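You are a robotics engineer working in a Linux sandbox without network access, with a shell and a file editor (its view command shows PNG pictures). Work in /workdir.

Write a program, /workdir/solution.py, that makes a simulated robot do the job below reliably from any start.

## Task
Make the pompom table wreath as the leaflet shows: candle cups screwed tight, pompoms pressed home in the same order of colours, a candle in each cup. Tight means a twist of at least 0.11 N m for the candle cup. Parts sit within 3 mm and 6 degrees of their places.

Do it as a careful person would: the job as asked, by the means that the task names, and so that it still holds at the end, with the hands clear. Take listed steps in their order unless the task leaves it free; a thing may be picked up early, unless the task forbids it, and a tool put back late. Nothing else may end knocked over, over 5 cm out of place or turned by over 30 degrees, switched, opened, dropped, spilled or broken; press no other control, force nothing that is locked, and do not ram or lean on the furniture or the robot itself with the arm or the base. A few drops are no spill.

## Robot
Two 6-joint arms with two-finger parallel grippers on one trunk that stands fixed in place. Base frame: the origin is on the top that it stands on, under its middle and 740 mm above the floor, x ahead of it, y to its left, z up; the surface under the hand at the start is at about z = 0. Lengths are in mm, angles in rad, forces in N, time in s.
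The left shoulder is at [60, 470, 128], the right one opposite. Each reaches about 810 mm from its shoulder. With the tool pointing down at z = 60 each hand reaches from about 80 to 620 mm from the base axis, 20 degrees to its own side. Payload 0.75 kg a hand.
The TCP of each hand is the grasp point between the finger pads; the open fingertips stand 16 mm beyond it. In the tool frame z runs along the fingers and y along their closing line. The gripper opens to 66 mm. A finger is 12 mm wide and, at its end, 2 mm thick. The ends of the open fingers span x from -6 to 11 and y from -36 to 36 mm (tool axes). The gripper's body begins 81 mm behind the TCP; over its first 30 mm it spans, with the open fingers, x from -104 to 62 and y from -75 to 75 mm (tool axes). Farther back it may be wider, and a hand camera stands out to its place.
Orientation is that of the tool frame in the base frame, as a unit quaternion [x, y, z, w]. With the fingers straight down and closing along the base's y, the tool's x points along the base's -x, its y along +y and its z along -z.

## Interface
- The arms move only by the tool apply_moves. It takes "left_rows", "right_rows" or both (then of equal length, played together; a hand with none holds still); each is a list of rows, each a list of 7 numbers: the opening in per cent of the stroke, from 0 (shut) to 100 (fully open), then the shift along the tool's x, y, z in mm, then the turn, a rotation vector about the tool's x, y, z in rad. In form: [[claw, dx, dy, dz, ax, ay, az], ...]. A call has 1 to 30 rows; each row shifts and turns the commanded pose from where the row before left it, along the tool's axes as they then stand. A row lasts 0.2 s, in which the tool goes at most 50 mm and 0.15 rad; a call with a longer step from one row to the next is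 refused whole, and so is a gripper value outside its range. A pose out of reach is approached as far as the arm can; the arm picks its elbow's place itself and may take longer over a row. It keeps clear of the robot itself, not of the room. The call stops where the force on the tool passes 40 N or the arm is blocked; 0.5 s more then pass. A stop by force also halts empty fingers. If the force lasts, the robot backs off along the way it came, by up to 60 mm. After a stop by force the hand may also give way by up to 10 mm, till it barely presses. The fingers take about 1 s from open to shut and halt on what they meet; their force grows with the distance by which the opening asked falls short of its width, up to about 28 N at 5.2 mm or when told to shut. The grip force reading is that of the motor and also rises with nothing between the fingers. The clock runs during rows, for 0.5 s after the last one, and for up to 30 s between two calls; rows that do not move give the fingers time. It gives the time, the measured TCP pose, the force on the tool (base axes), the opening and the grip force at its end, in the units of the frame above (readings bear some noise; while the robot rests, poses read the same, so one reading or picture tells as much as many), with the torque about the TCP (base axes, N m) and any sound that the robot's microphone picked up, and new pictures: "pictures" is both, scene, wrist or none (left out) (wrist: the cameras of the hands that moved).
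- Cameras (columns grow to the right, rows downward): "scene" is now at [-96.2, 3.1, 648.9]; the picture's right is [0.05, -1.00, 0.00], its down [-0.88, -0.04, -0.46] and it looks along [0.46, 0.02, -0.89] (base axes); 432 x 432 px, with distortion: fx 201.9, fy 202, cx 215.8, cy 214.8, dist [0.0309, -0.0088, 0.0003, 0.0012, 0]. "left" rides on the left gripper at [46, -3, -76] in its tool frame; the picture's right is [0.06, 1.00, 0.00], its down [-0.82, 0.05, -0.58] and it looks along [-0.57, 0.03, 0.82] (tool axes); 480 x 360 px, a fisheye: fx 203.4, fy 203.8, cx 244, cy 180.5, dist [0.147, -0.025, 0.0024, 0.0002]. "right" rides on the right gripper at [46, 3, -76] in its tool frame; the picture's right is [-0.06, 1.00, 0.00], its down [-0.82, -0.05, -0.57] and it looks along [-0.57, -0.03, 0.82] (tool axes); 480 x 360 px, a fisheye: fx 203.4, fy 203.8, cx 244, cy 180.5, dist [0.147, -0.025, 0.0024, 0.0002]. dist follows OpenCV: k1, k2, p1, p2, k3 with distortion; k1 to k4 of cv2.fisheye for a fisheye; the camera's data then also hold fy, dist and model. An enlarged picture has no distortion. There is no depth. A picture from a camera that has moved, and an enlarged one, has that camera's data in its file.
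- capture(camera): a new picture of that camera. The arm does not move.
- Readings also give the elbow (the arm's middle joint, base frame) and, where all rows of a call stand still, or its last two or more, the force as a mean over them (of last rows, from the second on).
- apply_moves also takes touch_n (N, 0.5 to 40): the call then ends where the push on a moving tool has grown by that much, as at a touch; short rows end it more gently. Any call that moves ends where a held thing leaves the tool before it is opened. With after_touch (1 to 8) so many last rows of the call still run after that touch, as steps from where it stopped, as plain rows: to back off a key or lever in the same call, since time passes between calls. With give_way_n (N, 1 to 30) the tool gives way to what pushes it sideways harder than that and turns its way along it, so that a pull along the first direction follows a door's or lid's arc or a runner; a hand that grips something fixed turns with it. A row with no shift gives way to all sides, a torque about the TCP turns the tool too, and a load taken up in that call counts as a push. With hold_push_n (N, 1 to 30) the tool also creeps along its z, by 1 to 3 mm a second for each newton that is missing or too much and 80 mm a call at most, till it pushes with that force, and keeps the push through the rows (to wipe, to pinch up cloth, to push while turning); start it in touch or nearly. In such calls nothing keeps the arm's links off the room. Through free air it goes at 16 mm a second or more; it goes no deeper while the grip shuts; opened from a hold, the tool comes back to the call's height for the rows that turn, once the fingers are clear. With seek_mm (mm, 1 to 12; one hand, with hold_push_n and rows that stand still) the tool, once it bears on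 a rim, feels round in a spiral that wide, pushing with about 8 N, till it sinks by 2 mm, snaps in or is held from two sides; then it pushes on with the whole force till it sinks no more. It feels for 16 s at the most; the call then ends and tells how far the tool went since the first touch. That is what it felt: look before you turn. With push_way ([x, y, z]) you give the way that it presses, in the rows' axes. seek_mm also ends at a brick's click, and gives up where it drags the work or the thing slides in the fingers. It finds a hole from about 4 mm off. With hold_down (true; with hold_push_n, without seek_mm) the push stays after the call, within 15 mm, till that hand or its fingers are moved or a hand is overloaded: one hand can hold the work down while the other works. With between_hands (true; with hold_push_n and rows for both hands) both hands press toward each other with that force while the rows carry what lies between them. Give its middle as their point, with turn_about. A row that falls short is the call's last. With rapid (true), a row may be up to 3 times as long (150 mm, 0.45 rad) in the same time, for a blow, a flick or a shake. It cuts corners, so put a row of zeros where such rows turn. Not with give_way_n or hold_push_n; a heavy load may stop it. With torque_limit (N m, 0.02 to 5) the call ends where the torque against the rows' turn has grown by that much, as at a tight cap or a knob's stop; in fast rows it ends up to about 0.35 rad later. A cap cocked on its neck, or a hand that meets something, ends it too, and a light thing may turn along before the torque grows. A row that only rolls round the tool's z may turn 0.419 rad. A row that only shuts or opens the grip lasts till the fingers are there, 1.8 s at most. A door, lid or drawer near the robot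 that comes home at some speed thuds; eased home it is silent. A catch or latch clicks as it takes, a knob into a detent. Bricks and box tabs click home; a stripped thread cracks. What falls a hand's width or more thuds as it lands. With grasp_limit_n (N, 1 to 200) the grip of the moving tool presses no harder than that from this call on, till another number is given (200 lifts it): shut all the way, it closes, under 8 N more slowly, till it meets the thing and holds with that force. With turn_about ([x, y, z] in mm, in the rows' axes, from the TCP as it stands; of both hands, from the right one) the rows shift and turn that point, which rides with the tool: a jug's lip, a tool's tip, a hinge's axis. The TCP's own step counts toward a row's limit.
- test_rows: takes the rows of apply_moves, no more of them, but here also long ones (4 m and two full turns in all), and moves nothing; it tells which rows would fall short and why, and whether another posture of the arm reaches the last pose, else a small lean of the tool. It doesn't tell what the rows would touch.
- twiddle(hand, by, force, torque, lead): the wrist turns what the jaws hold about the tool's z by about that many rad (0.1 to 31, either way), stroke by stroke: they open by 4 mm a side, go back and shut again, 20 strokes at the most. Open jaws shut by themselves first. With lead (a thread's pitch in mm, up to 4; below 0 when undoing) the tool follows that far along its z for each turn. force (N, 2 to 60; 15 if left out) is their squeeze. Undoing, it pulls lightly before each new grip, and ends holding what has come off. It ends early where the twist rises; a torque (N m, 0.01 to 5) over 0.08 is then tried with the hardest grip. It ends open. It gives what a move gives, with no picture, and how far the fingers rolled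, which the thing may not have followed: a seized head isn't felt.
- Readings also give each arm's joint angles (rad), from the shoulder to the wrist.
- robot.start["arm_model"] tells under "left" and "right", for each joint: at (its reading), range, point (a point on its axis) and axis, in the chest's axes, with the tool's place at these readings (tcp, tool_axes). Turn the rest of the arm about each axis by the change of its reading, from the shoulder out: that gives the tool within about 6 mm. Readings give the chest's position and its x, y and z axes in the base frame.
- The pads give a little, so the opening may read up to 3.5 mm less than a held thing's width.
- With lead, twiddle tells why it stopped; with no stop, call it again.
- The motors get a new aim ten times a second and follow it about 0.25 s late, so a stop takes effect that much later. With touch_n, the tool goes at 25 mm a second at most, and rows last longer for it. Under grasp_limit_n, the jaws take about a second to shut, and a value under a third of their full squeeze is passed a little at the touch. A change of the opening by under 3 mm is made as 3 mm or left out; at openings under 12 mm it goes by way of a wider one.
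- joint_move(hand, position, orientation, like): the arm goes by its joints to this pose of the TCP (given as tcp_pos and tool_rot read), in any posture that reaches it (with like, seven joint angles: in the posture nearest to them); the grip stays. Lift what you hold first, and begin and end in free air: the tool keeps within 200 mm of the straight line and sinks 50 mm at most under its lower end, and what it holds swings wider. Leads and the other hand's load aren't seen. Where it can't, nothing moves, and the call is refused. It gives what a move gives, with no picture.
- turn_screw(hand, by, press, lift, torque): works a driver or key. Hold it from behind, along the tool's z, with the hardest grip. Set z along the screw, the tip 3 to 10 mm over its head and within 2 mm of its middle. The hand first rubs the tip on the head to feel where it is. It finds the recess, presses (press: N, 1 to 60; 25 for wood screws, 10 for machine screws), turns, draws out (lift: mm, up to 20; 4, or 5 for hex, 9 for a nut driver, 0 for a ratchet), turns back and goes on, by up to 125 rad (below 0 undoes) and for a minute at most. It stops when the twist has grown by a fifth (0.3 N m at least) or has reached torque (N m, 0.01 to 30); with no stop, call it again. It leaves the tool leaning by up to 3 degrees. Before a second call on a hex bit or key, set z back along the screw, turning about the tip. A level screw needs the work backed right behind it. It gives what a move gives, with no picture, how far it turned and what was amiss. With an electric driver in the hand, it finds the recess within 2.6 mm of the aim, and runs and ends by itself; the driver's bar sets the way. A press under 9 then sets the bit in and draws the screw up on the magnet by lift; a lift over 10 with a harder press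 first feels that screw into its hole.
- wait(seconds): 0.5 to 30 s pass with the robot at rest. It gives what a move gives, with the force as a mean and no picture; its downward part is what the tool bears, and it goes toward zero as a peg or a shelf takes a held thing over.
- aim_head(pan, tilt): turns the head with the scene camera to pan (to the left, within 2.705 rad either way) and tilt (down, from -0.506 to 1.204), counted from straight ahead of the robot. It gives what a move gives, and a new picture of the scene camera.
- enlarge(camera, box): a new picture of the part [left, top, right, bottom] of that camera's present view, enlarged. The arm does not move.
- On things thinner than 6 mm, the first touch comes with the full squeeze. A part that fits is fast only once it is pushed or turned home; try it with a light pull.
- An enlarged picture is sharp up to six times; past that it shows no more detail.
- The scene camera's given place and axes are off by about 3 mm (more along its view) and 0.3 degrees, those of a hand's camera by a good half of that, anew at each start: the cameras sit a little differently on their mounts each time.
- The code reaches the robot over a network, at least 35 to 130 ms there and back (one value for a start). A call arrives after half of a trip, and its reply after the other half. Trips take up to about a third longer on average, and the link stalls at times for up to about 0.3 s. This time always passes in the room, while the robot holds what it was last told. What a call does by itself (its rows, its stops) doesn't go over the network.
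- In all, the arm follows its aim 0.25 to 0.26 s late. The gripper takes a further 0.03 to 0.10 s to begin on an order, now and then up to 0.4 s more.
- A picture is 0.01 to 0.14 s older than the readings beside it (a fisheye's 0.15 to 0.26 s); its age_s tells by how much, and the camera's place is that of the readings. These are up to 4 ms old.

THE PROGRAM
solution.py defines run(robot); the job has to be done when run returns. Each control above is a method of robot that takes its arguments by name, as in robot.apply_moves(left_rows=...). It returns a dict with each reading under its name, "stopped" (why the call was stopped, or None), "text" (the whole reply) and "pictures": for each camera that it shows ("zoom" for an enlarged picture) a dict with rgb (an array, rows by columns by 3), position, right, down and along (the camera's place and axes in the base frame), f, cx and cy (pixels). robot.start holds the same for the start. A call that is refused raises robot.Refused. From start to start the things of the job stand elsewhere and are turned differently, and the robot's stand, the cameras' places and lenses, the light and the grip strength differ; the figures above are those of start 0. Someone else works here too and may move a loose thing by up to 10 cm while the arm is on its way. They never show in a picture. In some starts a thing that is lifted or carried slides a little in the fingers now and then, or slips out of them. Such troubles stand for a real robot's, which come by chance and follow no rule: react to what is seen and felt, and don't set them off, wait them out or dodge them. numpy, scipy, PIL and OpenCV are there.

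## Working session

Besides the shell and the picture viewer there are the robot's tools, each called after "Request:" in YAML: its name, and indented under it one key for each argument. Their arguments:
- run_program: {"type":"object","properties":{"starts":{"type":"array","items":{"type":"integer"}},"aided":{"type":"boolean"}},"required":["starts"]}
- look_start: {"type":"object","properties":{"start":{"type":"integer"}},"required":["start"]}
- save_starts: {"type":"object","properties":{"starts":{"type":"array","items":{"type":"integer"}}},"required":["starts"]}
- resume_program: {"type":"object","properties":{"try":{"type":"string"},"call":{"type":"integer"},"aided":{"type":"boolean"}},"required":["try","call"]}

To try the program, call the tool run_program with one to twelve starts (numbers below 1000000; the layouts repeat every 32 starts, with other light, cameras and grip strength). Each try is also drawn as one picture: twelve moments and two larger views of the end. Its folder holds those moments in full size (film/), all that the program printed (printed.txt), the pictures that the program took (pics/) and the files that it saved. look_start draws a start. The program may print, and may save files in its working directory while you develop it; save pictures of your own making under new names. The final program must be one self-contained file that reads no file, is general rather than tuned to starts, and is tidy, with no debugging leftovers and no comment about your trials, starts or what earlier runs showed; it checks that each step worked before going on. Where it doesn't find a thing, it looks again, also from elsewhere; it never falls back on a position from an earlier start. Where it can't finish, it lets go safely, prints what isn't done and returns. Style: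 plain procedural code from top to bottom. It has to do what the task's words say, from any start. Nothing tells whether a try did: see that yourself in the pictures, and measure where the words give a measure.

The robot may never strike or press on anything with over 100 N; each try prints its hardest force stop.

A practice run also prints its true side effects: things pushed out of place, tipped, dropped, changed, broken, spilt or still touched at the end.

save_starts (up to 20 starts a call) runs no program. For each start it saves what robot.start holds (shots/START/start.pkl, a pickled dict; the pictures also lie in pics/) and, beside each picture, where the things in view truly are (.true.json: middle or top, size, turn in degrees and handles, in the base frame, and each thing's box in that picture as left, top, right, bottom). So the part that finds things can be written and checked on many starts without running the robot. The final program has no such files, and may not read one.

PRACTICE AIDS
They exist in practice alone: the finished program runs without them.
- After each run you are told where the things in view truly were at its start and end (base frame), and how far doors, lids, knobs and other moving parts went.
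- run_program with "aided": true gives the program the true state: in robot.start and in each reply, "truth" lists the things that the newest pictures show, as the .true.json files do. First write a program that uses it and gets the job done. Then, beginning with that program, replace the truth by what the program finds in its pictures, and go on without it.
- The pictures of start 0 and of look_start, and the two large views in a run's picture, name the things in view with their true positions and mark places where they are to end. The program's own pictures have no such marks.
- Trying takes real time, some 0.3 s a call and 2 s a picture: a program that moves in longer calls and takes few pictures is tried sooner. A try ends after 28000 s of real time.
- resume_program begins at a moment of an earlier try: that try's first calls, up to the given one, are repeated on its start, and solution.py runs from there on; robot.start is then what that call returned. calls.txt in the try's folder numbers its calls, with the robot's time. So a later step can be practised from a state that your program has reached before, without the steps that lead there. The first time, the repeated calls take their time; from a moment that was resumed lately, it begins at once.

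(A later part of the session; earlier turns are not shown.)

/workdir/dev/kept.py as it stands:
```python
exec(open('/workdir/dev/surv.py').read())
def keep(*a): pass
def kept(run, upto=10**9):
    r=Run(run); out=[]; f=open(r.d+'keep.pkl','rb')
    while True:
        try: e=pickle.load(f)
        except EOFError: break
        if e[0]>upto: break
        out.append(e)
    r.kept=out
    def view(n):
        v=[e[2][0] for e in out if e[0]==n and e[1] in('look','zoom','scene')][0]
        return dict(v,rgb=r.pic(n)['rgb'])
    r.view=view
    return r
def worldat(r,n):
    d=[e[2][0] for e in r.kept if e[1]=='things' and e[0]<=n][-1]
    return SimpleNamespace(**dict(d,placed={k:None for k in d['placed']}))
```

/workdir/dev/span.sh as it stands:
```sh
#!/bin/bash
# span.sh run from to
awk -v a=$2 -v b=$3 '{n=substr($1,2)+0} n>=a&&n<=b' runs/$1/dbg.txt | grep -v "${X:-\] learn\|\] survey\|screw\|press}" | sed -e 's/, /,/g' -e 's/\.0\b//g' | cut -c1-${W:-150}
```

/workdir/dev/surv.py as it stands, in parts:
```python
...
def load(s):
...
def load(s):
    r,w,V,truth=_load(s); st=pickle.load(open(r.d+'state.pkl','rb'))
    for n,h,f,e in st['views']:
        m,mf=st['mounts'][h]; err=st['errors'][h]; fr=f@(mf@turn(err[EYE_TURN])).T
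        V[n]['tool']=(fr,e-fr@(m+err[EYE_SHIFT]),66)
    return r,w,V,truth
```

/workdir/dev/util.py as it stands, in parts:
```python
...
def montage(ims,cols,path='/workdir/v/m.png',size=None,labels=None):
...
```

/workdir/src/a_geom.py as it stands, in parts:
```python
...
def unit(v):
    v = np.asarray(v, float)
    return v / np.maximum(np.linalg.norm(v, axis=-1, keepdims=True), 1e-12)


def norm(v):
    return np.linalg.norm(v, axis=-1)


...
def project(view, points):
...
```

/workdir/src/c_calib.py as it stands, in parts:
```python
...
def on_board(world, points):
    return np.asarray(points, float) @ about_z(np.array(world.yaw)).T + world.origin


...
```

View /workdir/runs/019_start29/film.png

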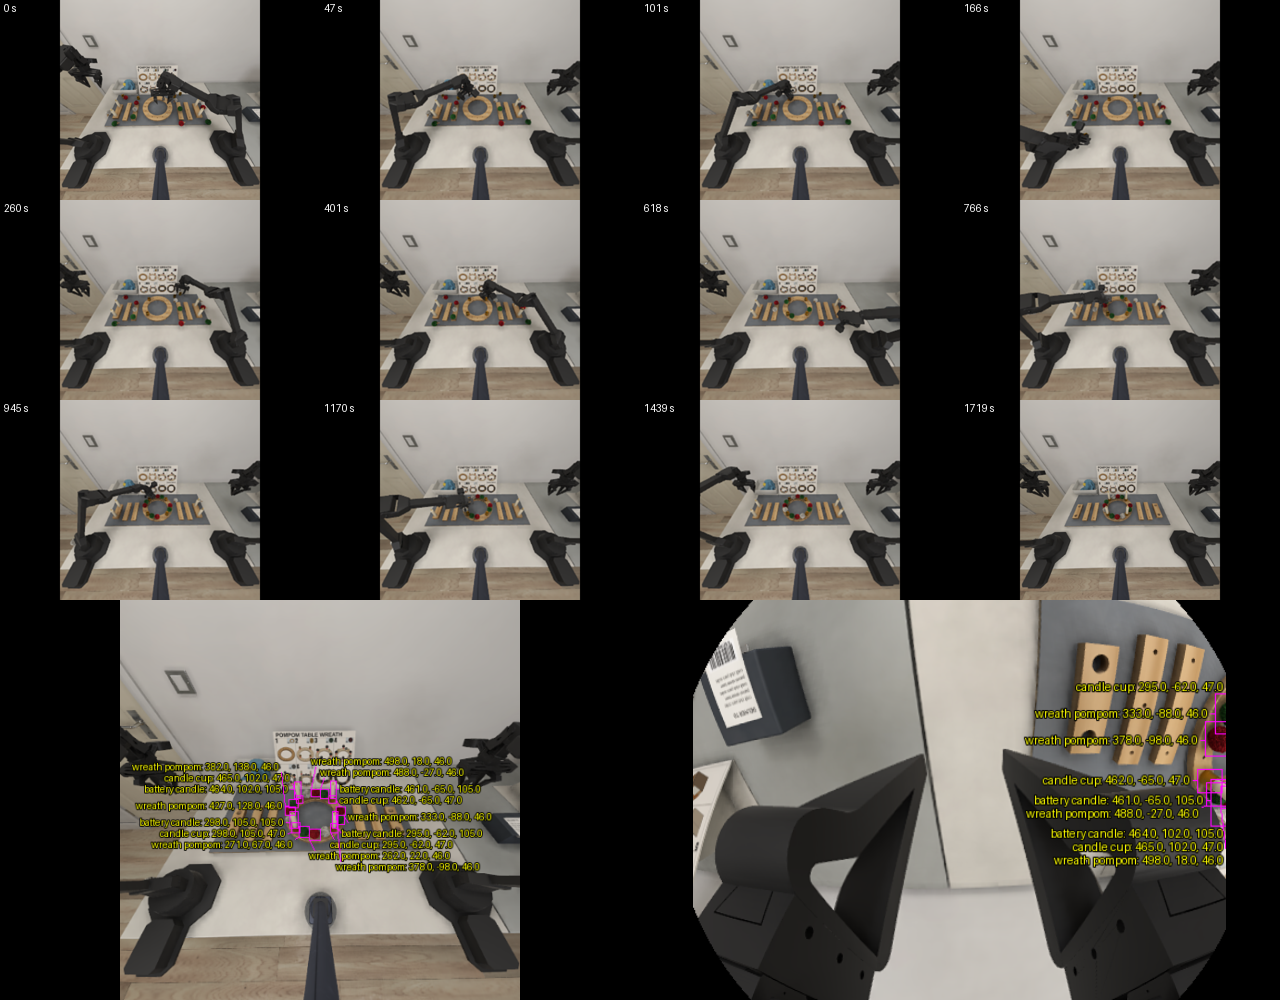

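```bash
cd /workdir && ls runs/019_start29/pics | awk -F_ '$1>=605 && $1<=660' | grep png | tr '\n' ' '; cat dev/multi.py; cat src/d_see.py
```

```text
609_zoom.png 612_right.png 623_right.png 634_left.png 635_zoom.png 642_zoom.png 645_left.png 656_left.png # multi.py run start:call ...
exec(open('/workdir/dev/kept.py').read())
import sys
ims=[];lab=[];R={}
for a in sys.argv[2:]:
    s,n=a.split(':'); n=int(n)
    r=R.setdefault(s,None) or kept(f'{sys.argv[1]}_start{s}'); R[s]=r
    n=max(e[0] for e in r.kept if e[0]<=n and e[1] in('look','zoom','scene'))
    v=r.view(n); th=[e[2][0] for e in r.kept if e[0]==n and e[1]=='load']
    im=draw(v,th,1)
    for p in v.get('holes',{}).values(): cv2.circle(im,tuple(int(x) for x in p),7,(0,255,0),1)
    ims.append(im); lab.append(f'{s}:{n}')
montage(ims,int(__import__('os').environ.get('C',min(3,len(ims)))),labels=lab)
# ---------------------------------------------------------------------------------------------------------------------
# Seeing the parts. A thing has a kind, a centre and an axis that points to its foot or peg. A shape is a radius and
# the stretch that it takes up along that axis; a ball takes up none.

COLOURS = ("green", "red", "silver")
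BALL = 21.3
PEG_END = 37.5
SHAPES = {"cup": (15.4, -15.5, 15.0), "rim": (15.3, -15.5, -15.0), "candle": (11.0, -50.0, 50.0),
          "peg": (3.0, 22.0, PEG_END), "green": (21.5, 0.0, 0.0), "red": (21.9, 0.0, 0.0), "silver": (22.2, 0.0, 0.0)}
# From close by, a hand's camera sees the tufts too, and the glow at a candle's edge.
CLOSE_SHAPES = dict(SHAPES, green=(22.05, 0.0, 0.0), red=(22.1, 0.0, 0.0), silver=(22.55, 0.0, 0.0), candle=(11.18, -50.0, 50.0))
CANDLE_SEAT = RING_TOP + 11
FINGER = np.array([[-74, -38, 33, 44], [-55, -31, 31, 29], [-40, -27, 27, 25], [-20, -19, 19, 15], [0, -7, 12, 7],
                   [16, -3, 8, 2]], float)  # z, lowest and highest x, thickness


def spread_directions(count):
    z, angles = np.linspace(-1, 1, count), 2.399963 * np.arange(count)
    return np.c_[np.sqrt(1 - z * z) * np.cos(angles), np.sqrt(1 - z * z) * np.sin(angles), z]


DIRECTIONS = spread_directions(2400)


def make_thing(kind, centre, axis=-UP, votes=0.0):
    """Votes are the evidence so far for the way that it points."""
    return SimpleNamespace(kind=kind, centre=np.array(centre, float), axis=np.array(axis, float), votes=votes, clarity=0.0)


def seat_of(world, kind, place):
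    """The part as it sits at its place on the ring."""
    height = {"cup": 15.5, "candle": CANDLE_SEAT - RING_TOP + 50}.get(kind, BALL + 1)
    return make_thing(kind, on_ring(world.ring, PLACES[place]) + height * UP)


def mouth_of(world, kind, place):
    """Where the end of a part first meets its stud, hole or cup."""
    return on_ring(world.ring, PLACES[place]) + {"cup": 10, "candle": 31}.get(kind, 0) * UP


def all_things(world):
    return world.things + [seat_of(world, kind, place) for kind, place in world.placed]


def ramp(x, low, high):
    return np.clip((x - low) / (high - low), 0, 1)


def finger_section(z):
    return [np.interp(z, FINGER[:, 0], FINGER[:, k]) for k in (1, 2, 3)]


def in_sight(view, points):
    """Whether points are in the picture and clear of the fingers of the hand that took it."""
    pixels = project(view, points)
    seen = in_picture(view, pixels) & (unit(points - view["eye"]) @ view["frame"][:, 2] > 0.52)
    if "covered" in view:
        seen &= sample(view["covered"], pixels) == 0
    if "tool" in view:
        frame, tcp, width = view["tool"]
        eye, ray = (view["eye"] - tcp) @ frame, (points - view["eye"]) @ frame
        depth = np.linspace(-60, 17, 15)
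        along = eye + ray[..., None, :] * ((depth - eye[2]) / np.maximum(ray[..., None, 2], 1e-3))[..., None]
        low, high, thick = finger_section(depth)
        out = np.abs(along[..., 1]) - width / 2
        seen &= ~((out > -2) & (out < thick + 2) & (along[..., 0] > low - 2) & (along[..., 0] < high + 2)
                  & (depth < eye[2] + ray[..., None, 2])).any(-1)
    return seen


def log_colours(view, near):
    per_mm = view["f"] / norm(near - view["eye"])
    return np.log(cv2.GaussianBlur(view["rgb"].astype(np.float32), (0, 0), max(0.6, 0.2 * per_mm)) + 10)


def colour_map(view, kind, near):
    """How much each pixel looks like this kind of part, from 0 to 1; near gives the picture's scale."""
    logs = log_colours(view, near)
    light, redder, bluer = logs[..., 1], logs[..., 0] - logs[..., 1], logs[..., 2] - logs[..., 1]
    warmth = redder - bluer
    if kind == "red":
        return ramp(redder, 0.3, 0.6) * ramp(bluer, -0.55, -0.35)
    if kind == "green":
        return ramp(-redder, 0.1, 0.3) * ramp(-bluer, 0.05, 0.2)
    if kind == "cup":
        return ramp(-bluer, 0.42, 0.68) * ramp(redder, -0.05, 0.08)
    if kind == "dull brass":
        return ramp(-bluer, 0.1, 0.3) * ramp(redder, -0.05, 0.08) * ramp(light, 4.9, 4.6)
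    if kind == "rim":
        return ramp(-bluer - 1.5 * redder, 0.1, 0.5) * ramp(redder, -0.05, 0.08)
    if kind == "peg":
        return ramp(warmth, 0.17, 0.42) * ramp(redder, 0.55, 0.4) * ramp(redder, 0.0, 0.08) * ramp(-bluer, 0.75, 0.6)
    if kind == "candle":
        plain = warmth[(np.abs(warmth) < 0.3) & (light > 4.4)]
        white = np.percentile(plain, 75) if plain.size > 1000 else 0.1
        return ramp(warmth - min(white, 0.18), 0.0, 0.05) * ramp(warmth, 0.42, 0.32) * ramp(light, 4.7, 4.95)
    per_mm = view["f"] / norm(near - view["eye"])
    shrink = min(1.0, 2.0 / per_mm)
    small = cv2.resize(view["rgb"][..., 1], None, fx=shrink, fy=shrink, interpolation=cv2.INTER_AREA)
    smooth = cv2.medianBlur(small, 5 if per_mm < 1.2 else 7).astype(np.float32)
    speckle = np.abs(cv2.GaussianBlur(small.astype(np.float32), (0, 0), 0.5) - smooth) / (smooth + 40)
    speckle = cv2.GaussianBlur(np.minimum(speckle, 0.06), (0, 0), 1.2)
    floor = np.percentile(speckle, 40)
    speckle = cv2.resize(ramp(speckle, floor + 0.006, floor + 0.02), light.shape[::-1], interpolation=cv2.INTER_LINEAR)
    return speckle * ramp(np.abs(redder) + np.abs(bluer), 0.4, 0.27) * ramp(light, 3.8, 4.1)


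def circle_points(centre, axis, radius, count):
    """Points round an axis; centre, axis and radius may be stacked."""
    first = unit(np.cross(axis, [0.31, 0.59, 0.75]))[..., None, :]
    second = np.cross(np.asarray(axis)[..., None, :], first)
    angles = np.arange(count)[:, None] * 2 * np.pi / count
    return np.asarray(centre)[..., None, :] + radius * (np.cos(angles) * first + np.sin(angles) * second)


def outline(view, shape, centre, axis, count=80):
    """Points of a shape that lie on its outline in a view, evenly spread."""
    radius, low, high = shape
    if low == high:
        sight, part = centre - view["eye"], min(radius / norm(centre - view["eye"]), 0.9)
        return circle_points(centre - sight * part ** 2, unit(sight), radius * np.sqrt(1 - part ** 2), count)
    cloud = circle_points(centre + np.outer([low, high], axis), axis, radius, 48).reshape(-1, 3)
    hull = cloud[cv2.convexHull(project(view, cloud).astype(np.float32), returnPoints=False)[:, 0]]
    hull = np.r_[hull, hull[:1]]
    along = np.r_[0, np.cumsum(norm(np.diff(project(view, hull), axis=0)))]
    marks = np.linspace(0, along[-1], count, endpoint=False)
    return np.stack([np.interp(marks, along, hull[:, k]) for k in range(3)], -1)


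def hidden_by_ball(view, centre, points, margin):
    ray = unit(points - view["eye"])
    return norm(np.cross(centre - view["eye"], ray)) < BALL + margin


def wax_map(view, centre, axis):
    """How much each pixel has the tint of a candle that is about here, rather than that of what is beside it."""
    logs = log_colours(view, centre)
    tints, body = logs[..., ::2] - logs[..., 1:2], centre + np.outer(np.arange(-20, 41, 5), axis)
    other = norm(tints - np.median(sample(tints, project(view, body)), 0))
    side = 18 * unit(np.cross(axis, centre - view["eye"]))
    contrast = np.clip(np.median(sample(other, project(view, np.r_[body[6:] + side, body[6:] - side]))), 0.06, 0.17)
    return ramp(other, 0.9 * contrast, 0.2 * contrast)


def edge_layers(view, kind, centre, axis):
    """The shapes of a kind of part, each with an image that steps down at its outline."""
    if kind == "candle":
        return [(kind, wax_map(view, centre, axis))]
    image = colour_map(view, kind, centre)
    if kind != "cup":
        return [(kind, image)]
    layers = [(kind, 0.4 * image + 0.6 * np.maximum(image, colour_map(view, "dull brass", centre)))]
    return layers + [("rim", colour_map(view, "rim", centre))] * bool(unit(centre - view["eye"]) @ axis > 0.5)


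def find_edges(view, name, image, centre, axis, reach, floor):
    """Outline points of a shape with their normals, the gaps to the edges seen, their strengths and which are in view."""
    points = outline(view, (CLOSE_SHAPES if "tool" in view else SHAPES)[name], centre, axis)
    sight = unit(points - view["eye"])
    normals = unit(np.cross(np.roll(points, -1, 0) - np.roll(points, 1, 0), sight))
    normals *= np.sign((normals * (points - points.mean(0))).sum())
    offsets = np.arange(-reach - 1.5, reach + 1.51, 0.125)
    strips = points + np.cross(normals, sight) * np.array([-0.7, 0, 0.7])[:, None, None]
    total = np.cumsum(sample(image, project(view, strips[:, :, None] + normals[:, None] * offsets[:, None])).mean(0), 1)
    steps, offsets = (2 * total[:, 12:-12] - total[:, :-24] - total[:, 24:]) / 12, offsets[12:-12] + 0.0625
    best = (steps * np.exp(-0.25 * (offsets / reach) ** 2)).argmax(1)
    usable = in_sight(view, points + normals * np.maximum(offsets[best] + 1.5, 0)[:, None]) & (points[:, 2] > floor)
    if name == "peg":
        usable &= ~hidden_by_ball(view, centre, points, 2.0)
    return points, normals, offsets[best], ramp(steps[np.arange(len(best)), best], 0.15, 0.45) * usable, usable


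def fit_outline(view, layers, centre, axis, shift, swing, floor=-99.0, reaches=(7, 4, 2.5, 1.5, 1.5)):
    """Fit a part's outline to the edges in a view. The rows of shift and swing are the ways in which it may be off.

    Gives the centre, the axis and the share of the outline that lies on an edge."""
    ways = block_diag(np.reshape(shift, (-1, 3)), np.reshape(swing, (-1, 3)))
    amounts, share = np.zeros(len(ways)), 0.0
    here, facing = centre, axis
    for reach in reaches:
        edges = [find_edges(view, name, image, here, facing, reach, floor) for name, image in layers]
        points, normals, gaps, strength, usable = [np.concatenate(part) for part in zip(*edges)]
        slopes = np.c_[normals, np.cross(points - here, normals)] @ ways.T
        change = np.zeros(len(ways))
        for scale in (2 * reach, reach, reach * 0.7):
            weight = strength / (1 + ((gaps - slopes @ change) / scale) ** 2) ** 2
            change = np.linalg.solve(slopes.T * weight @ slopes + np.eye(len(ways)), slopes.T * weight @ gaps - amounts)
        amounts = amounts + change
        fewest = 12 if layers[0][0] == "peg" else 30
        share = (strength * (np.abs(gaps - slopes @ change) < 1.5)).sum() / max(usable.sum(), fewest)
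        moved = amounts @ ways
        here, facing = centre + moved[:3], turn(moved[3:]) @ axis
    return here, facing, share


def match_shape(view, image, shape, centres, axes):
    """For many poses at once, how well the shape covers a patch of the colour map and leaves its surroundings free."""
    radius, low, high = shape
    sight = unit(centres - view["eye"])
    across = circle_points(np.zeros(3), sight, 1.0, 20)
    axes = np.broadcast_to(axes, centres.shape)[:, None]
    middle = centres[:, None] + axes * (low + high) / 2
    if low == high:
        reach = radius * across
    else:
        along = (across * axes).sum(-1, keepdims=True)
        reach = radius * unit(across - along * axes) * np.tanh(4 * np.sqrt(1.001 - along ** 2))
        reach = reach + axes * (high - low) / 2 * np.tanh(2.5 * along)
    rim = middle + reach
    means = []
    for points in (np.concatenate([rim - 0.25 * radius * across, middle + 0.4 * reach], 1), rim + (2 + 0.1 * radius) * across):
        seen = in_sight(view, points)
        means.append((sample(image, project(view, points)) * seen).sum(1) / np.maximum(seen.sum(1), 0.5 * seen.shape[1]))
    return means[0] - 0.8 * means[1]


def ground_under(world, points, radius=0.0):
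    """Height at which a ball of this radius has its centre when it rests on the board at these places."""
    local = to_board(world, points)[..., :2]
    gaps = [(norm(np.maximum(np.abs(local - middle) - half, 0)), top) for middle, half, top in BLOCKS]
    gaps.append((np.maximum(np.abs(norm(points[..., :2] - world.ring[:2]) - RING_RADIUS) - 27, 0), RING_TOP))
    heights = [np.where(gap <= radius, top + np.sqrt(np.maximum(radius ** 2 - gap ** 2, 0)), radius) for gap, top in gaps]
    return np.max(heights, 0)


def on_table(world, points):
    """Whether a part can lie here: on the table, and neither in the tub, on the leaflet nor on an arm's base."""
    x, y = np.moveaxis(to_board(world, points)[..., :2], -1, 0)
    bases = np.minimum(*[norm(points[..., :2] - shoulder_of(hand)[:2]) for hand in SIDE])
    return ((np.abs(y) < 600) & (x < 390) & (points[..., 0] > -80) & ((x < 195) | (y < -220) | (y > 500))
            & (bases > 105) & (norm(points[..., :2]) > 60))


def band_sign(view, centre, axis):
    """Evidence that a lying cup's foot, which has a slightly wider band, is where the axis says."""
    points, normals, gaps, strength, _ = find_edges(view, *edge_layers(view, "cup", centre, axis)[0], centre, axis, 2.0, -99)
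    along, flanks = (points - centre) @ axis, normals @ np.cross(axis, centre - view["eye"])
    sides = strength * (np.abs(normals @ axis) < 0.3) * (np.abs(np.abs(along) - 9) < 3.5)
    weights = np.array([sides * (flank * flanks > 0) * (way * along > 0) for flank in (1, -1) for way in (1, -1)])
    if weights.sum(1).min() < 1 or abs(axis[2]) > 0.5 or view["f"] < 2.5 * norm(centre - view["eye"]):
        return 0.0
    return np.clip(weights @ gaps / weights.sum(1) @ [1, -1, 1, -1], -1.2, 1.2)


def mouth_sign(view, centre, axis):
    """Evidence that a cup's foot is where the axis says: above 0 if so, below 0 if it is the other way round."""
    facing = unit(view["eye"] - centre) @ -axis
    end = centre - 15.5 * np.sign(facing) * axis
    light = np.log(view["rgb"][..., 1].astype(np.float32) + 10)
    rim, inside = [sample(light, project(view, circle_points(end, axis, radius, 24))) for radius in (13.6, 9.0)]
    return np.clip(np.median(rim - inside) / 0.15 - 1, -1, 1) * np.sign(facing) * ramp(abs(facing), 0.2, 0.5)


def settle_ball(world, view, centre):
    """Move a ball along its line of sight to where it rests on something and still has about the size seen."""
    ray = unit(centre - view["eye"])
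    distance = norm(centre - view["eye"])
    slides = np.arange(-45.0, 45.0, 0.5)
    places = centre + slides[:, None] * ray
    spread = 1 + 0.025 * distance
    seats = np.r_[on_board(world, RACK_HOLES) + BALL * UP, on_ring(world.ring, RING_HOLES) + (BALL + 1) * UP]
    resting = np.minimum(np.abs(places[:, 2] - ground_under(world, places, BALL)) + 1.5,
                         norm(places[:, None] - seats).min(1) / 2)
    return places[((slides / spread) ** 2 + (resting / 1.5) ** 2).argmin()]


def flame_sign(view, centre, axis):
    """Evidence that a candle's foot is where the axis says."""
    ends = centre + np.array([[-63, -60, -57], [63, 60, 57]])[..., None] * axis
    flames = np.where(in_sight(view, ends), sample(colour_map(view, "peg", centre), project(view, ends)), 0.4).mean(1)
    return flames[0] - flames[1]


def peg_votes(view, centre, axes):
    """For each of these directions, the evidence that a ball's peg points that way."""
    logs, wood = log_colours(view, centre), colour_map(view, "peg", centre)
    sight = unit(centre - view["eye"])
    side = unit(np.cross(axes, sight))[:, None]
    ahead = np.cross(sight, side)
    stations = centre + np.array([25.0, 28.0, 31.0, 33.5, 36.0])[:, None] * axes[:, None]
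    tips = centre + PEG_END * axes[:, None] + ahead * 2.5 * np.abs(axes @ sight)[:, None, None]
    inner = np.concatenate([stations + 1.5 * side, stations - 1.5 * side, tips - 1.3 * ahead], 1)
    outer = np.concatenate([stations + 4.8 * side, stations - 4.8 * side, tips + 1.8 * ahead], 1)
    inner_pixels = project(view, inner)
    contrast = norm(sample(logs, inner_pixels) - sample(logs, project(view, outer)))
    evidence = sample(wood, inner_pixels) * ramp(contrast, 0.06, 0.3)
    behind = hidden_by_ball(view, centre, inner, 1.0) & ((inner - centre) @ sight > 0)
    evidence = (evidence - 0.4) * (in_sight(view, outer) & ~behind)
    return 2 * np.minimum(evidence[:, :5], evidence[:, 5:10]).sum(1) + 4 * evidence[:, 10]


def vote_on_axis(world, view, thing):
    """Add what a view tells about the way a resting thing points."""
    if thing.kind in COLOURS:
        thing.votes = 0.6 * thing.votes + peg_votes(view, thing.centre, DIRECTIONS)
        tips = thing.centre + PEG_END * DIRECTIONS
        odds = thing.votes - 0.7 * np.clip(ground_under(world, tips) - tips[:, 2], 0, 6) - ramp(DIRECTIONS[:, 2], 0.1, 0.7)
        if norm(all_holes(world, world.ring) + (BALL + 1.5) * UP - thing.centre).min() < 5:
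            odds[0] = thing.votes[0] + 8
        elif thing.centre[2] > BOARD_TOP + PEG_END - 2:
            odds[0] += 4
        thing.axis = DIRECTIONS[odds.argmax()]
    else:
        signs = (mouth_sign, band_sign) if thing.kind == "cup" else (flame_sign,)
        thing.votes = 0.6 * thing.votes + sum(sign(view, thing.centre, thing.axis) for sign in signs)
        if thing.votes < -1.2 * abs(thing.axis[2]):
            thing.axis, thing.votes = -thing.axis, -thing.votes


def fit_thing(world, view, thing):
    """Refine a resting thing on one view; gives the thing and how much of its outline fits."""
    layers = edge_layers(view, thing.kind, thing.centre, thing.axis)
    if thing.kind in COLOURS:
        centre, _, share = fit_outline(view, layers, thing.centre, thing.axis, 12 * np.eye(3), [])
        return make_thing(thing.kind, settle_ball(world, view, centre), thing.axis, thing.votes), share
    around = ground_under(world, circle_points(thing.centre, UP, 17, 8))
    level = thing.kind == "candle" or np.ptp(around) == 0
    swing = np.diag([0.002, 0.002, 0.3] if level else [0.04, 0.04, 0.3])
    floor = thing.centre[2] - 23.5 if thing.kind == "candle" and thing.axis[2] < -0.5 else -99
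    centre, axis, share = fit_outline(view, layers, thing.centre, thing.axis, np.diag([8, 8, 0.1 if level else 0.8]), swing, floor)
    return make_thing(thing.kind, centre, axis, thing.votes), share


def shows_candle(view, candle, wood):
    """Whether a standing candle's pale body is seen just above its seat; wood is a point of bare wood near it."""
    side = unit(np.cross(candle.centre - view["eye"], UP))
    body = (candle.centre + np.arange(-16, 9, 4)[:, None, None] * UP + np.array([-5, 0, 5])[:, None] * side).reshape(-1, 3)
    logs = log_colours(view, candle.centre)
    here, bare = [sample(logs, project(view, points)) for points in (body[in_sight(view, body)], circle_points(wood, UP, 12, 12))]
    bare = bare[np.argsort(bare[:, 0] - bare[:, 2])[-3]]
    warmth = (here[:, 0] - here[:, 2]) / (bare[0] - bare[2])
    return ((warmth > 0.05) & (warmth < 0.72) & (here[:, 1] > bare[1] - 0.4)).sum() > 0.6 * len(body)


def resting_poses(world, kind, places):
    """The centres and axes with which a part may rest at these places."""
    radius, _, half = SHAPES[kind]
    flat = places * [1, 1, 0]
    if kind in COLOURS:
        return [(flat + ground_under(world, places, BALL)[:, None] * UP, -UP)]
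    ground = ground_under(world, places)[:, None]
    foot = ground if kind == "cup" else np.where(ground == RING_TOP, CANDLE_SEAT, np.minimum(ground, BOARD_TOP))
    turns = np.arange(0, np.pi, np.pi / (8 if kind == "cup" else 16))
    return [(flat + (foot + half) * UP, -UP)] + [(flat + (ground + radius) * UP, np.array([np.cos(a), np.sin(a), 0]))
                                                 for a in turns]


def judge_guess(world, view, kind, score, centre, axis):
    """Fit a guessed part to a view and set its clarity, which stays 0 where there is no such part."""
    thing, share = fit_thing(world, view, make_thing(kind, centre, axis))
    if share > 0.35 and (kind != "candle" or abs(flame_sign(view, thing.centre, thing.axis)) > 0.3):
        thing.clarity = score + share
        if kind == "cup":
            mouth = mouth_sign(view, thing.centre, thing.axis)
            thing.clarity += 0.25 + 0.4 * mouth if axis[2] else 0.1 * abs(mouth)
    return thing


def find_kind(world, view, kind, places):
    image = colour_map(view, kind, places.mean(0))
    smeared = cv2.blur(image, (15, 15) if kind != "candle" else (7, 7))
    guesses, found = [], []
    for centres, axis in resting_poses(world, kind, places):
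        centres = centres[sample(smeared, project(view, centres)) > (0.6 if kind in ("candle", "silver") else 0.25)]
        centres = centres[on_table(world, centres + axis * SHAPES[kind][1]) & on_table(world, centres - axis * SHAPES[kind][1])]
        if len(centres):
            scores = match_shape(view, image, SHAPES[kind], centres, axis)
            guesses += [(score, centre, axis) for score, centre in zip(scores, centres) if score > 0.5]
    guesses.sort(key=lambda guess: -guess[0])
    while guesses:
        score, centre, axis = guesses[0]
        ray = unit(centre - view["eye"])
        others = np.array([guess[1] for guess in guesses]) - centre
        if kind == "candle":
            along = unit(axis - ray * (axis @ ray))
            others = others - along * np.clip(others @ along, -50, 50)[:, None]
        gaps = norm(np.cross(others, ray))
        rivals = [guess for guess, gap in zip(guesses, gaps) if gap < 14 and guess[2][2] != axis[2] and kind == "cup"]
        fits = [judge_guess(world, view, kind, *guess) for guess in guesses[:1] + rivals[:1]]
        found += sorted([fit for fit in fits if fit.clarity > 0], key=lambda fit: -fit.clarity)[:1]
        guesses = [guess for guess, gap in zip(guesses, gaps) if gap > 22]
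    return found


def cover_up(world, view):
    """The view without the leaflet and the known candles, which would be taken for other things."""
    covered = np.zeros(view["rgb"].shape[:2], np.uint8)
    edges = [on_board(world, np.linspace(LEAFLET, np.roll(LEAFLET, -1, 0), 20, axis=1).reshape(-1, 3))]
    edges += [outline(view, (12.5, -70, 30), thing.centre, thing.axis) for thing in all_things(world) if thing.kind == "candle"]
    for edge in edges:
        edge = edge[unit(edge - view["eye"]) @ view["frame"][:, 2] > 0.2]
        if len(edge) > 2:
            cv2.fillPoly(covered, [np.round(project(view, edge)).astype(np.int32)], 1)
    return dict(view, covered=covered)


def find_things(world, view, middle, half, kinds=("cup",) + COLOURS):
    """The parts that a view shows within a patch of the table."""
    places, view = plan_grid(middle, half, 4.0, 30).reshape(-1, 3), cover_up(world, view)
    return [thing for kind in kinds for thing in find_kind(world, view, kind, places)]
```

```bash
cd /workdir && cat dev/kept.py; C=3 python dev/multi.py 019 29:609 29:635 29:638 29:641 29:656 29:653
```

```text
exec(open('/workdir/dev/surv.py').read())
def keep(*a): pass
def kept(run, upto=10**9):
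    r=Run(run); out=[]; f=open(r.d+'keep.pkl','rb')
    while True:
        try: e=pickle.load(f)
        except EOFError: break
        if e[0]>upto: break
        out.append(e)
    r.kept=out
    def view(n):
        v=[e[2][0] for e in out if e[0]==n and e[1] in('look','zoom','scene')][0]
        return dict(v,rgb=r.pic(n)['rgb'])
    r.view=view
    return r
def worldat(r,n):
    d=[e[2][0] for e in r.kept if e[1]=='things' and e[0]<=n][-1]
    return SimpleNamespace(**dict(d,placed={k:None for k in d['placed']}))
```

View /workdir/v/m.png

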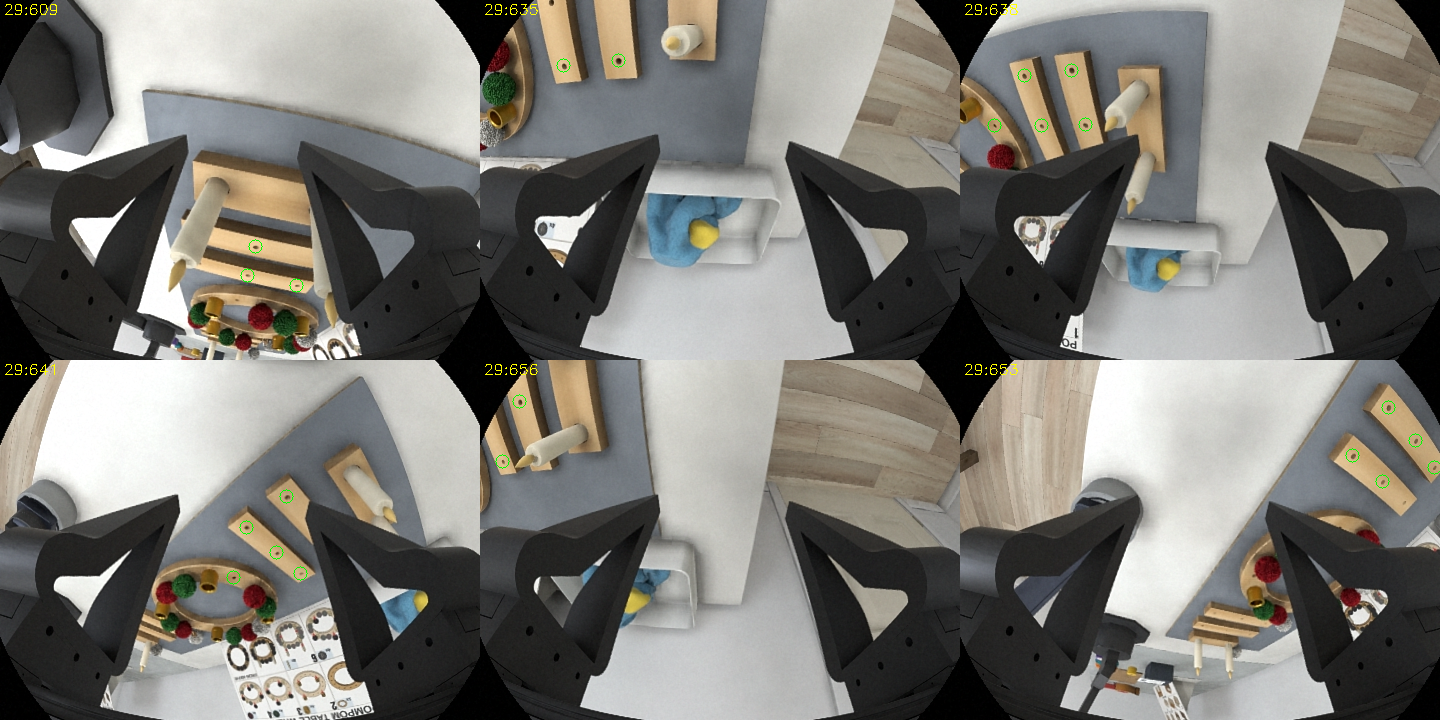

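```bash
cd /workdir && grep "survey" runs/019_start29/dbg.txt | head -1 | cut -c1-900; ls runs/019_start29/film; cat runs/019_start29/printed.txt | tail -5; python - <<'EOF'
import cv2,glob,numpy as np
fs=sorted(glob.glob('/workdir/runs/019_start29/film/*.png'))
ims=[cv2.imread(f) for f in fs]
print([i.shape for i in ims])
out=[]
for f,i in zip(fs,ims):
    if i.shape[0]!=i.shape[1]: continue
    s=i.shape[0]/432
    c=cv2.resize(i[int(160*s):int(330*s),int(20*s):int(240*s)],(440,340),interpolation=cv2.INTER_CUBIC)
    cv2.putText(c,f.split('/')[-1],(2,14),0,0.45,(0,0,255),1); out.append(c)
out=out[:12]
cv2.imwrite('/workdir/v/m.png',np.vstack([np.hstack(out[k:k+3]) for k in range(0,12,3)]))
EOF
```

```text
[20] survey [0, 0, 0, 0, 0] can(-90.0,365.0,59.0 c3.0) can(10.0,365.0,59.0 c3.0) can(-90.0,-365.0,59.0 c3.0) can(10.0,-365.0,59.0 c3.0) gre(-159.7,-416.8,30.2 T88/-56 c2.0) red(-12.5,-428.8,30.5 T97/-112 c2.0) gre(-39.6,-205.6,49.7 c2.0) red(-170.6,-194.9,30.5 T90/-73 c2.0) gre(-115.0,205.7,50.0 c2.0) gre(-163.9,349.0,30.3 T94/-83 c1.8) sil(-40.2,205.9,50.4 c2.0) sil(-61.3,439.6,30.3 T45/143 c1.6) sil(66.8,-415.1,30.5 T89/-101 c1.6) cup(174.4,-248.9,24.0 c2.5) cup(139.2,-183.2,24.0 c2.5) sil(62.8,-180.0,47.3 T94/140 c1.6) cup(119.4,204.7,24.0 c2.5) cup(148.1,372.1,24.0 c2.1) red(35.0,205.0,49.5 c2.0) red(122.8,336.6,30.3 T96/90 c2.0)
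00_0s.png
01_47s.png
02_101s.png
03_166s.png
04_260s.png
05_401s.png
06_618s.png
07_766s.png
08_945s.png
09_1170s.png
10_1439s.png
11_1719s.png
The wreath is done.
19
[(400, 640, 3), (400, 640, 3), (400, 640, 3), (400, 640, 3), (400, 640, 3), (400, 640, 3), (400, 640, 3), (400, 640, 3), (400, 640, 3), (400, 640, 3), (400, 640, 3), (400, 640, 3)]Traceback (most recent call last):
  File "<stdin>", line 12, in <module>
    return _nx.concatenate(arrs, 1, dtype=dtype, casting=casting)
           ~~~~~~~~~~~~~~~^^^^^^^^^^^^^^^^^^^^^^^^^^^^^^^^^^^^^^^
ValueError: need at least one array to concatenate
```

View /workdir/v/m.png

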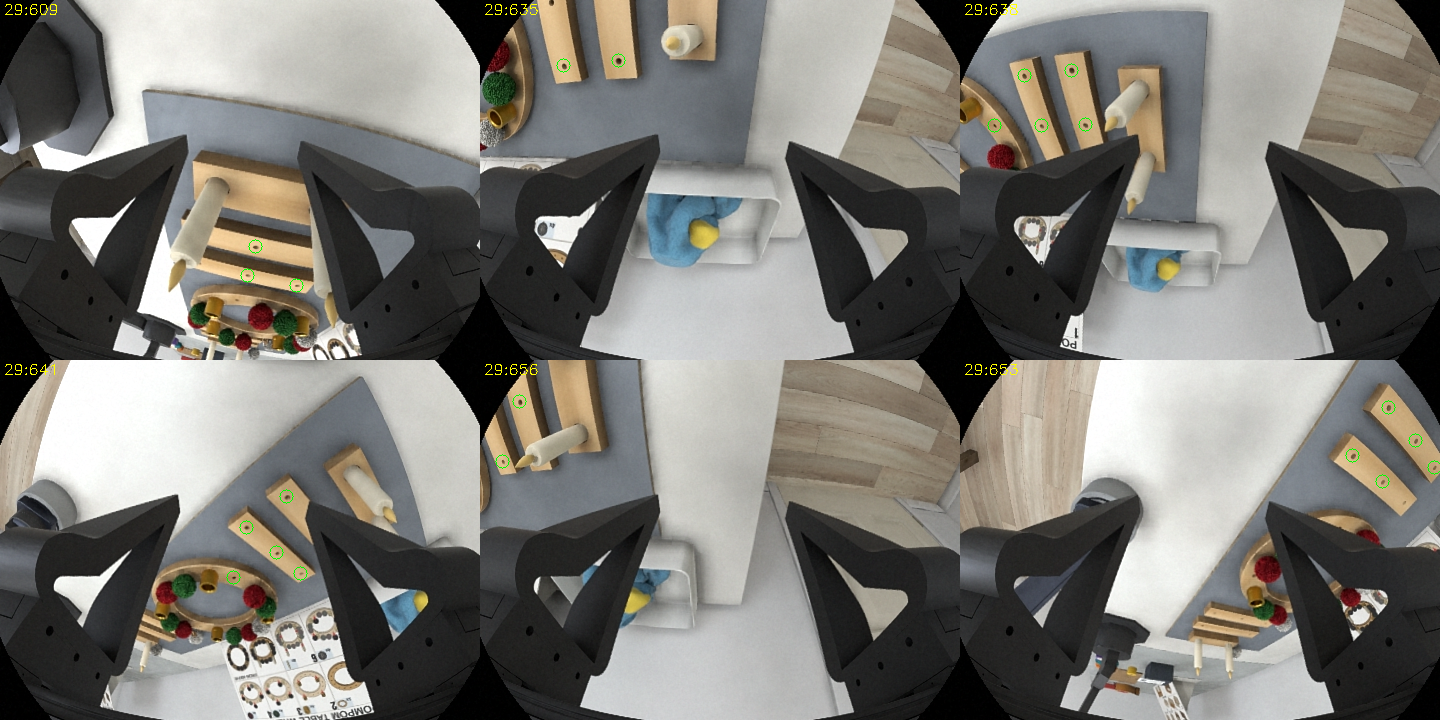

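```bash
cd /workdir && python - <<'EOF'
import cv2,glob,numpy as np
fs=sorted(glob.glob('/workdir/runs/019_start29/film/*.png'))
out=[]
for f in fs:
    i=cv2.imread(f)
    c=cv2.resize(i[150:290,160:340],(450,350),interpolation=cv2.INTER_CUBIC)
    cv2.putText(c,f.split('/')[-1],(2,14),0,0.45,(0,0,255),1); out.append(c)
cv2.imwrite('/workdir/v/m.png',np.vstack([np.hstack(out[k:k+3]) for k in range(0,9,3)]))
EOF
grep -n "heard" runs/019_start29/calls.txt | grep -v snap | head; python - <<'EOF'
import pickle
f=open('/workdir/runs/019_start29/log.pkl','rb')
while True:
    try: n,name,kw,d,t=pickle.load(f)
    except EOFError: break
    for l in d.get('text','').splitlines():
        if l.startswith('heard') and 'snap' not in l: print(n,d.get('clock'),l[:200])
EOF
```

```text
(no output)
```

View /workdir/v/m.png

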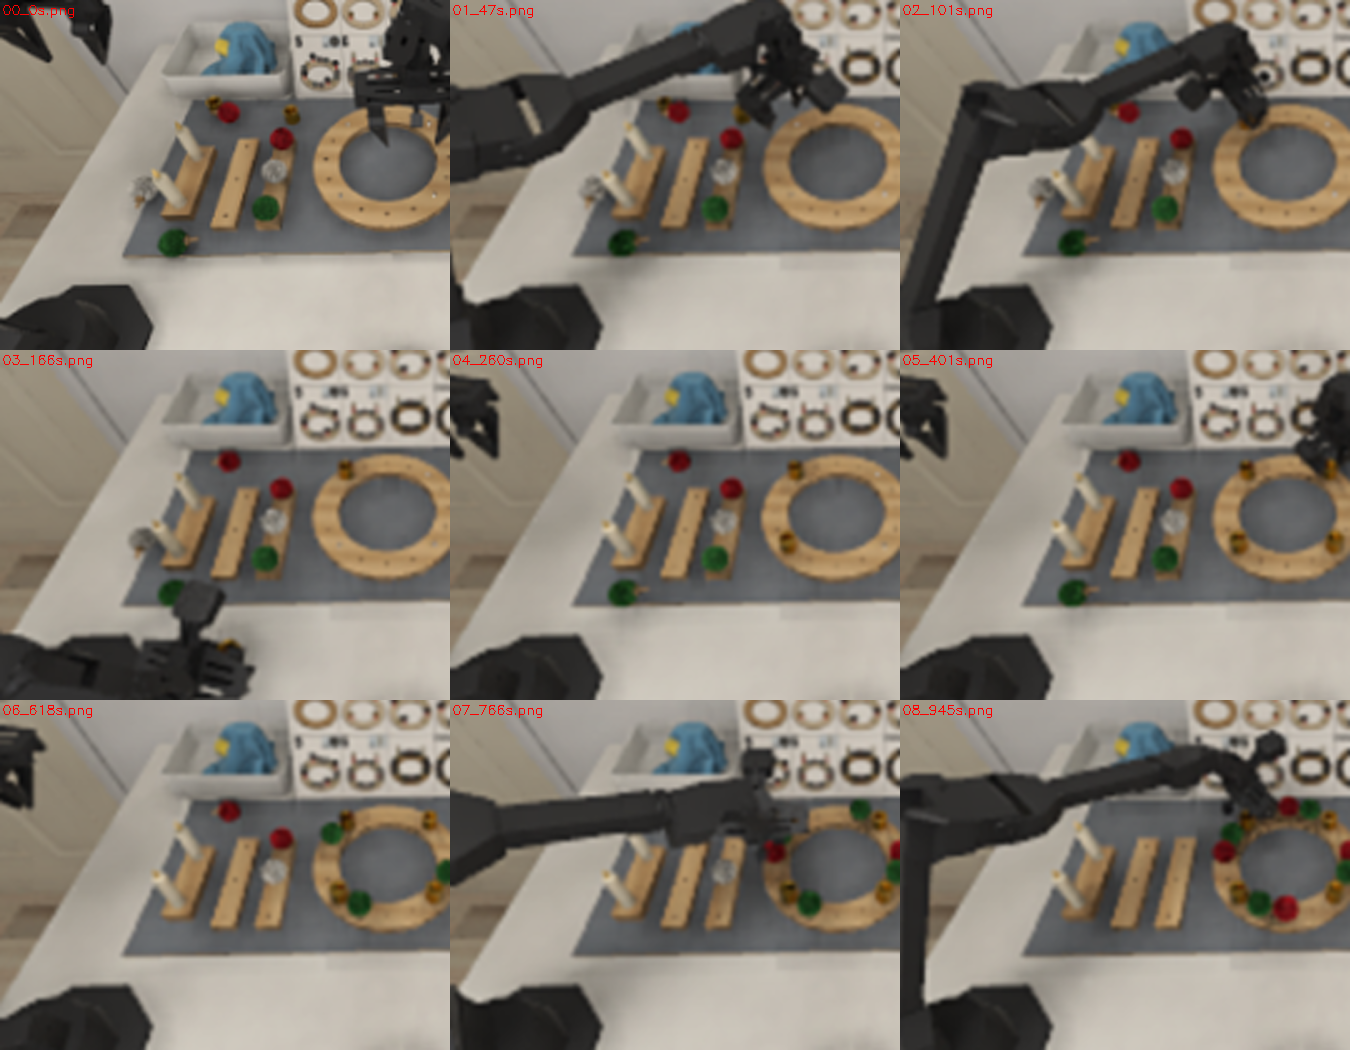

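```bash
cd /workdir && python - <<'EOF'
exec(open('/workdir/dev/kept.py').read())
r=kept('019_start29')
import pickle
f=open('/workdir/runs/019_start29/log.pkl','rb'); clock={}
while True:
    try: n,name,kw,d,t=pickle.load(f)
    except EOFError: break
    clock[n]=d.get('clock')
w=worldat(r,30)
p=on_board(w,[-61,440,30])
ims=[];lab=[]
for e in r.kept:
    if e[1] in('look','scene','zoom') and e[0]<330:
        v=e[2][0]
        try: px=project(v,p[None])[0]
        except Exception as x: continue
        if unit(p-v['eye'])@v['frame'][:,2]>0.4:
            v=r.view(e[0]); h,wd=v['rgb'].shape[:2]
            if 10<px[0]<wd-10 and 10<px[1]<h-10:
                s=v['f']/norm(p-v['eye']); R=int(max(110*s,20))
                im=cv2.getRectSubPix(v['rgb'],(2*R,2*R),(float(px[0]),float(px[1])))
                ims.append(cv2.resize(im,(240,240),interpolation=cv2.INTER_CUBIC)); lab.append(f'{e[0]} {clock[e[0]]}')
print(lab)
montage(ims[:30],6,labels=lab[:30])
EOF
X='close\|feel\| in \|axis\|learn\|screw' W=160 dev/span.sh 019_start29 105 175
```

```text
['13 None', '14 None', '20 None', '23 None', '26 None', '29 None', '48 None', '51 None', '119 None', '282 None', '315 None']
[106] refine 0.791 cup(148.9,373.3,24 c2.4) TRUE(149,373,25 T0/6)
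[109] grip 31.2 False 32 [-0.56,-0.21,-1.29]
[110] lifted [-0.36,2.2,24.6]
[111] REST 1.283 cup(-253.9,233.9,15.7 c0)
[116] PICK left cup(-253.9,233.9,15.7 c1) 1.117 True 0 0 0
[120] refine 0.884 cup(-253.8,237,15 c2.4) TRUE(-255,237,16 T0/-62)
[124] grip 31.2 True 0 [0.24,-1.16,-0.26]
[125] lifted [-1.01,2.77,28.58]
[128] load cup 0.962 [0.6,0,6.24] [-0.08,0.31,5.77]
[128] DELIVER left cup 6 0.331
[128] sight [0,0,0,0] 1 0
[131] mouth [0,0,10] cup(-82.2,80.9,74.1 c0) TRUE(-84,81,75 T0/-48) [-1,0.05]
[167] FASTENED cup 6 True 248.2
[168] PICK right cup(174.4,-248.9,24 c2.5) 0 True 0 0 0
[172] refine 0.988 cup(176.9,-247.7,24.2 c2.5) TRUE(175,-249,25 T0/-90)
```

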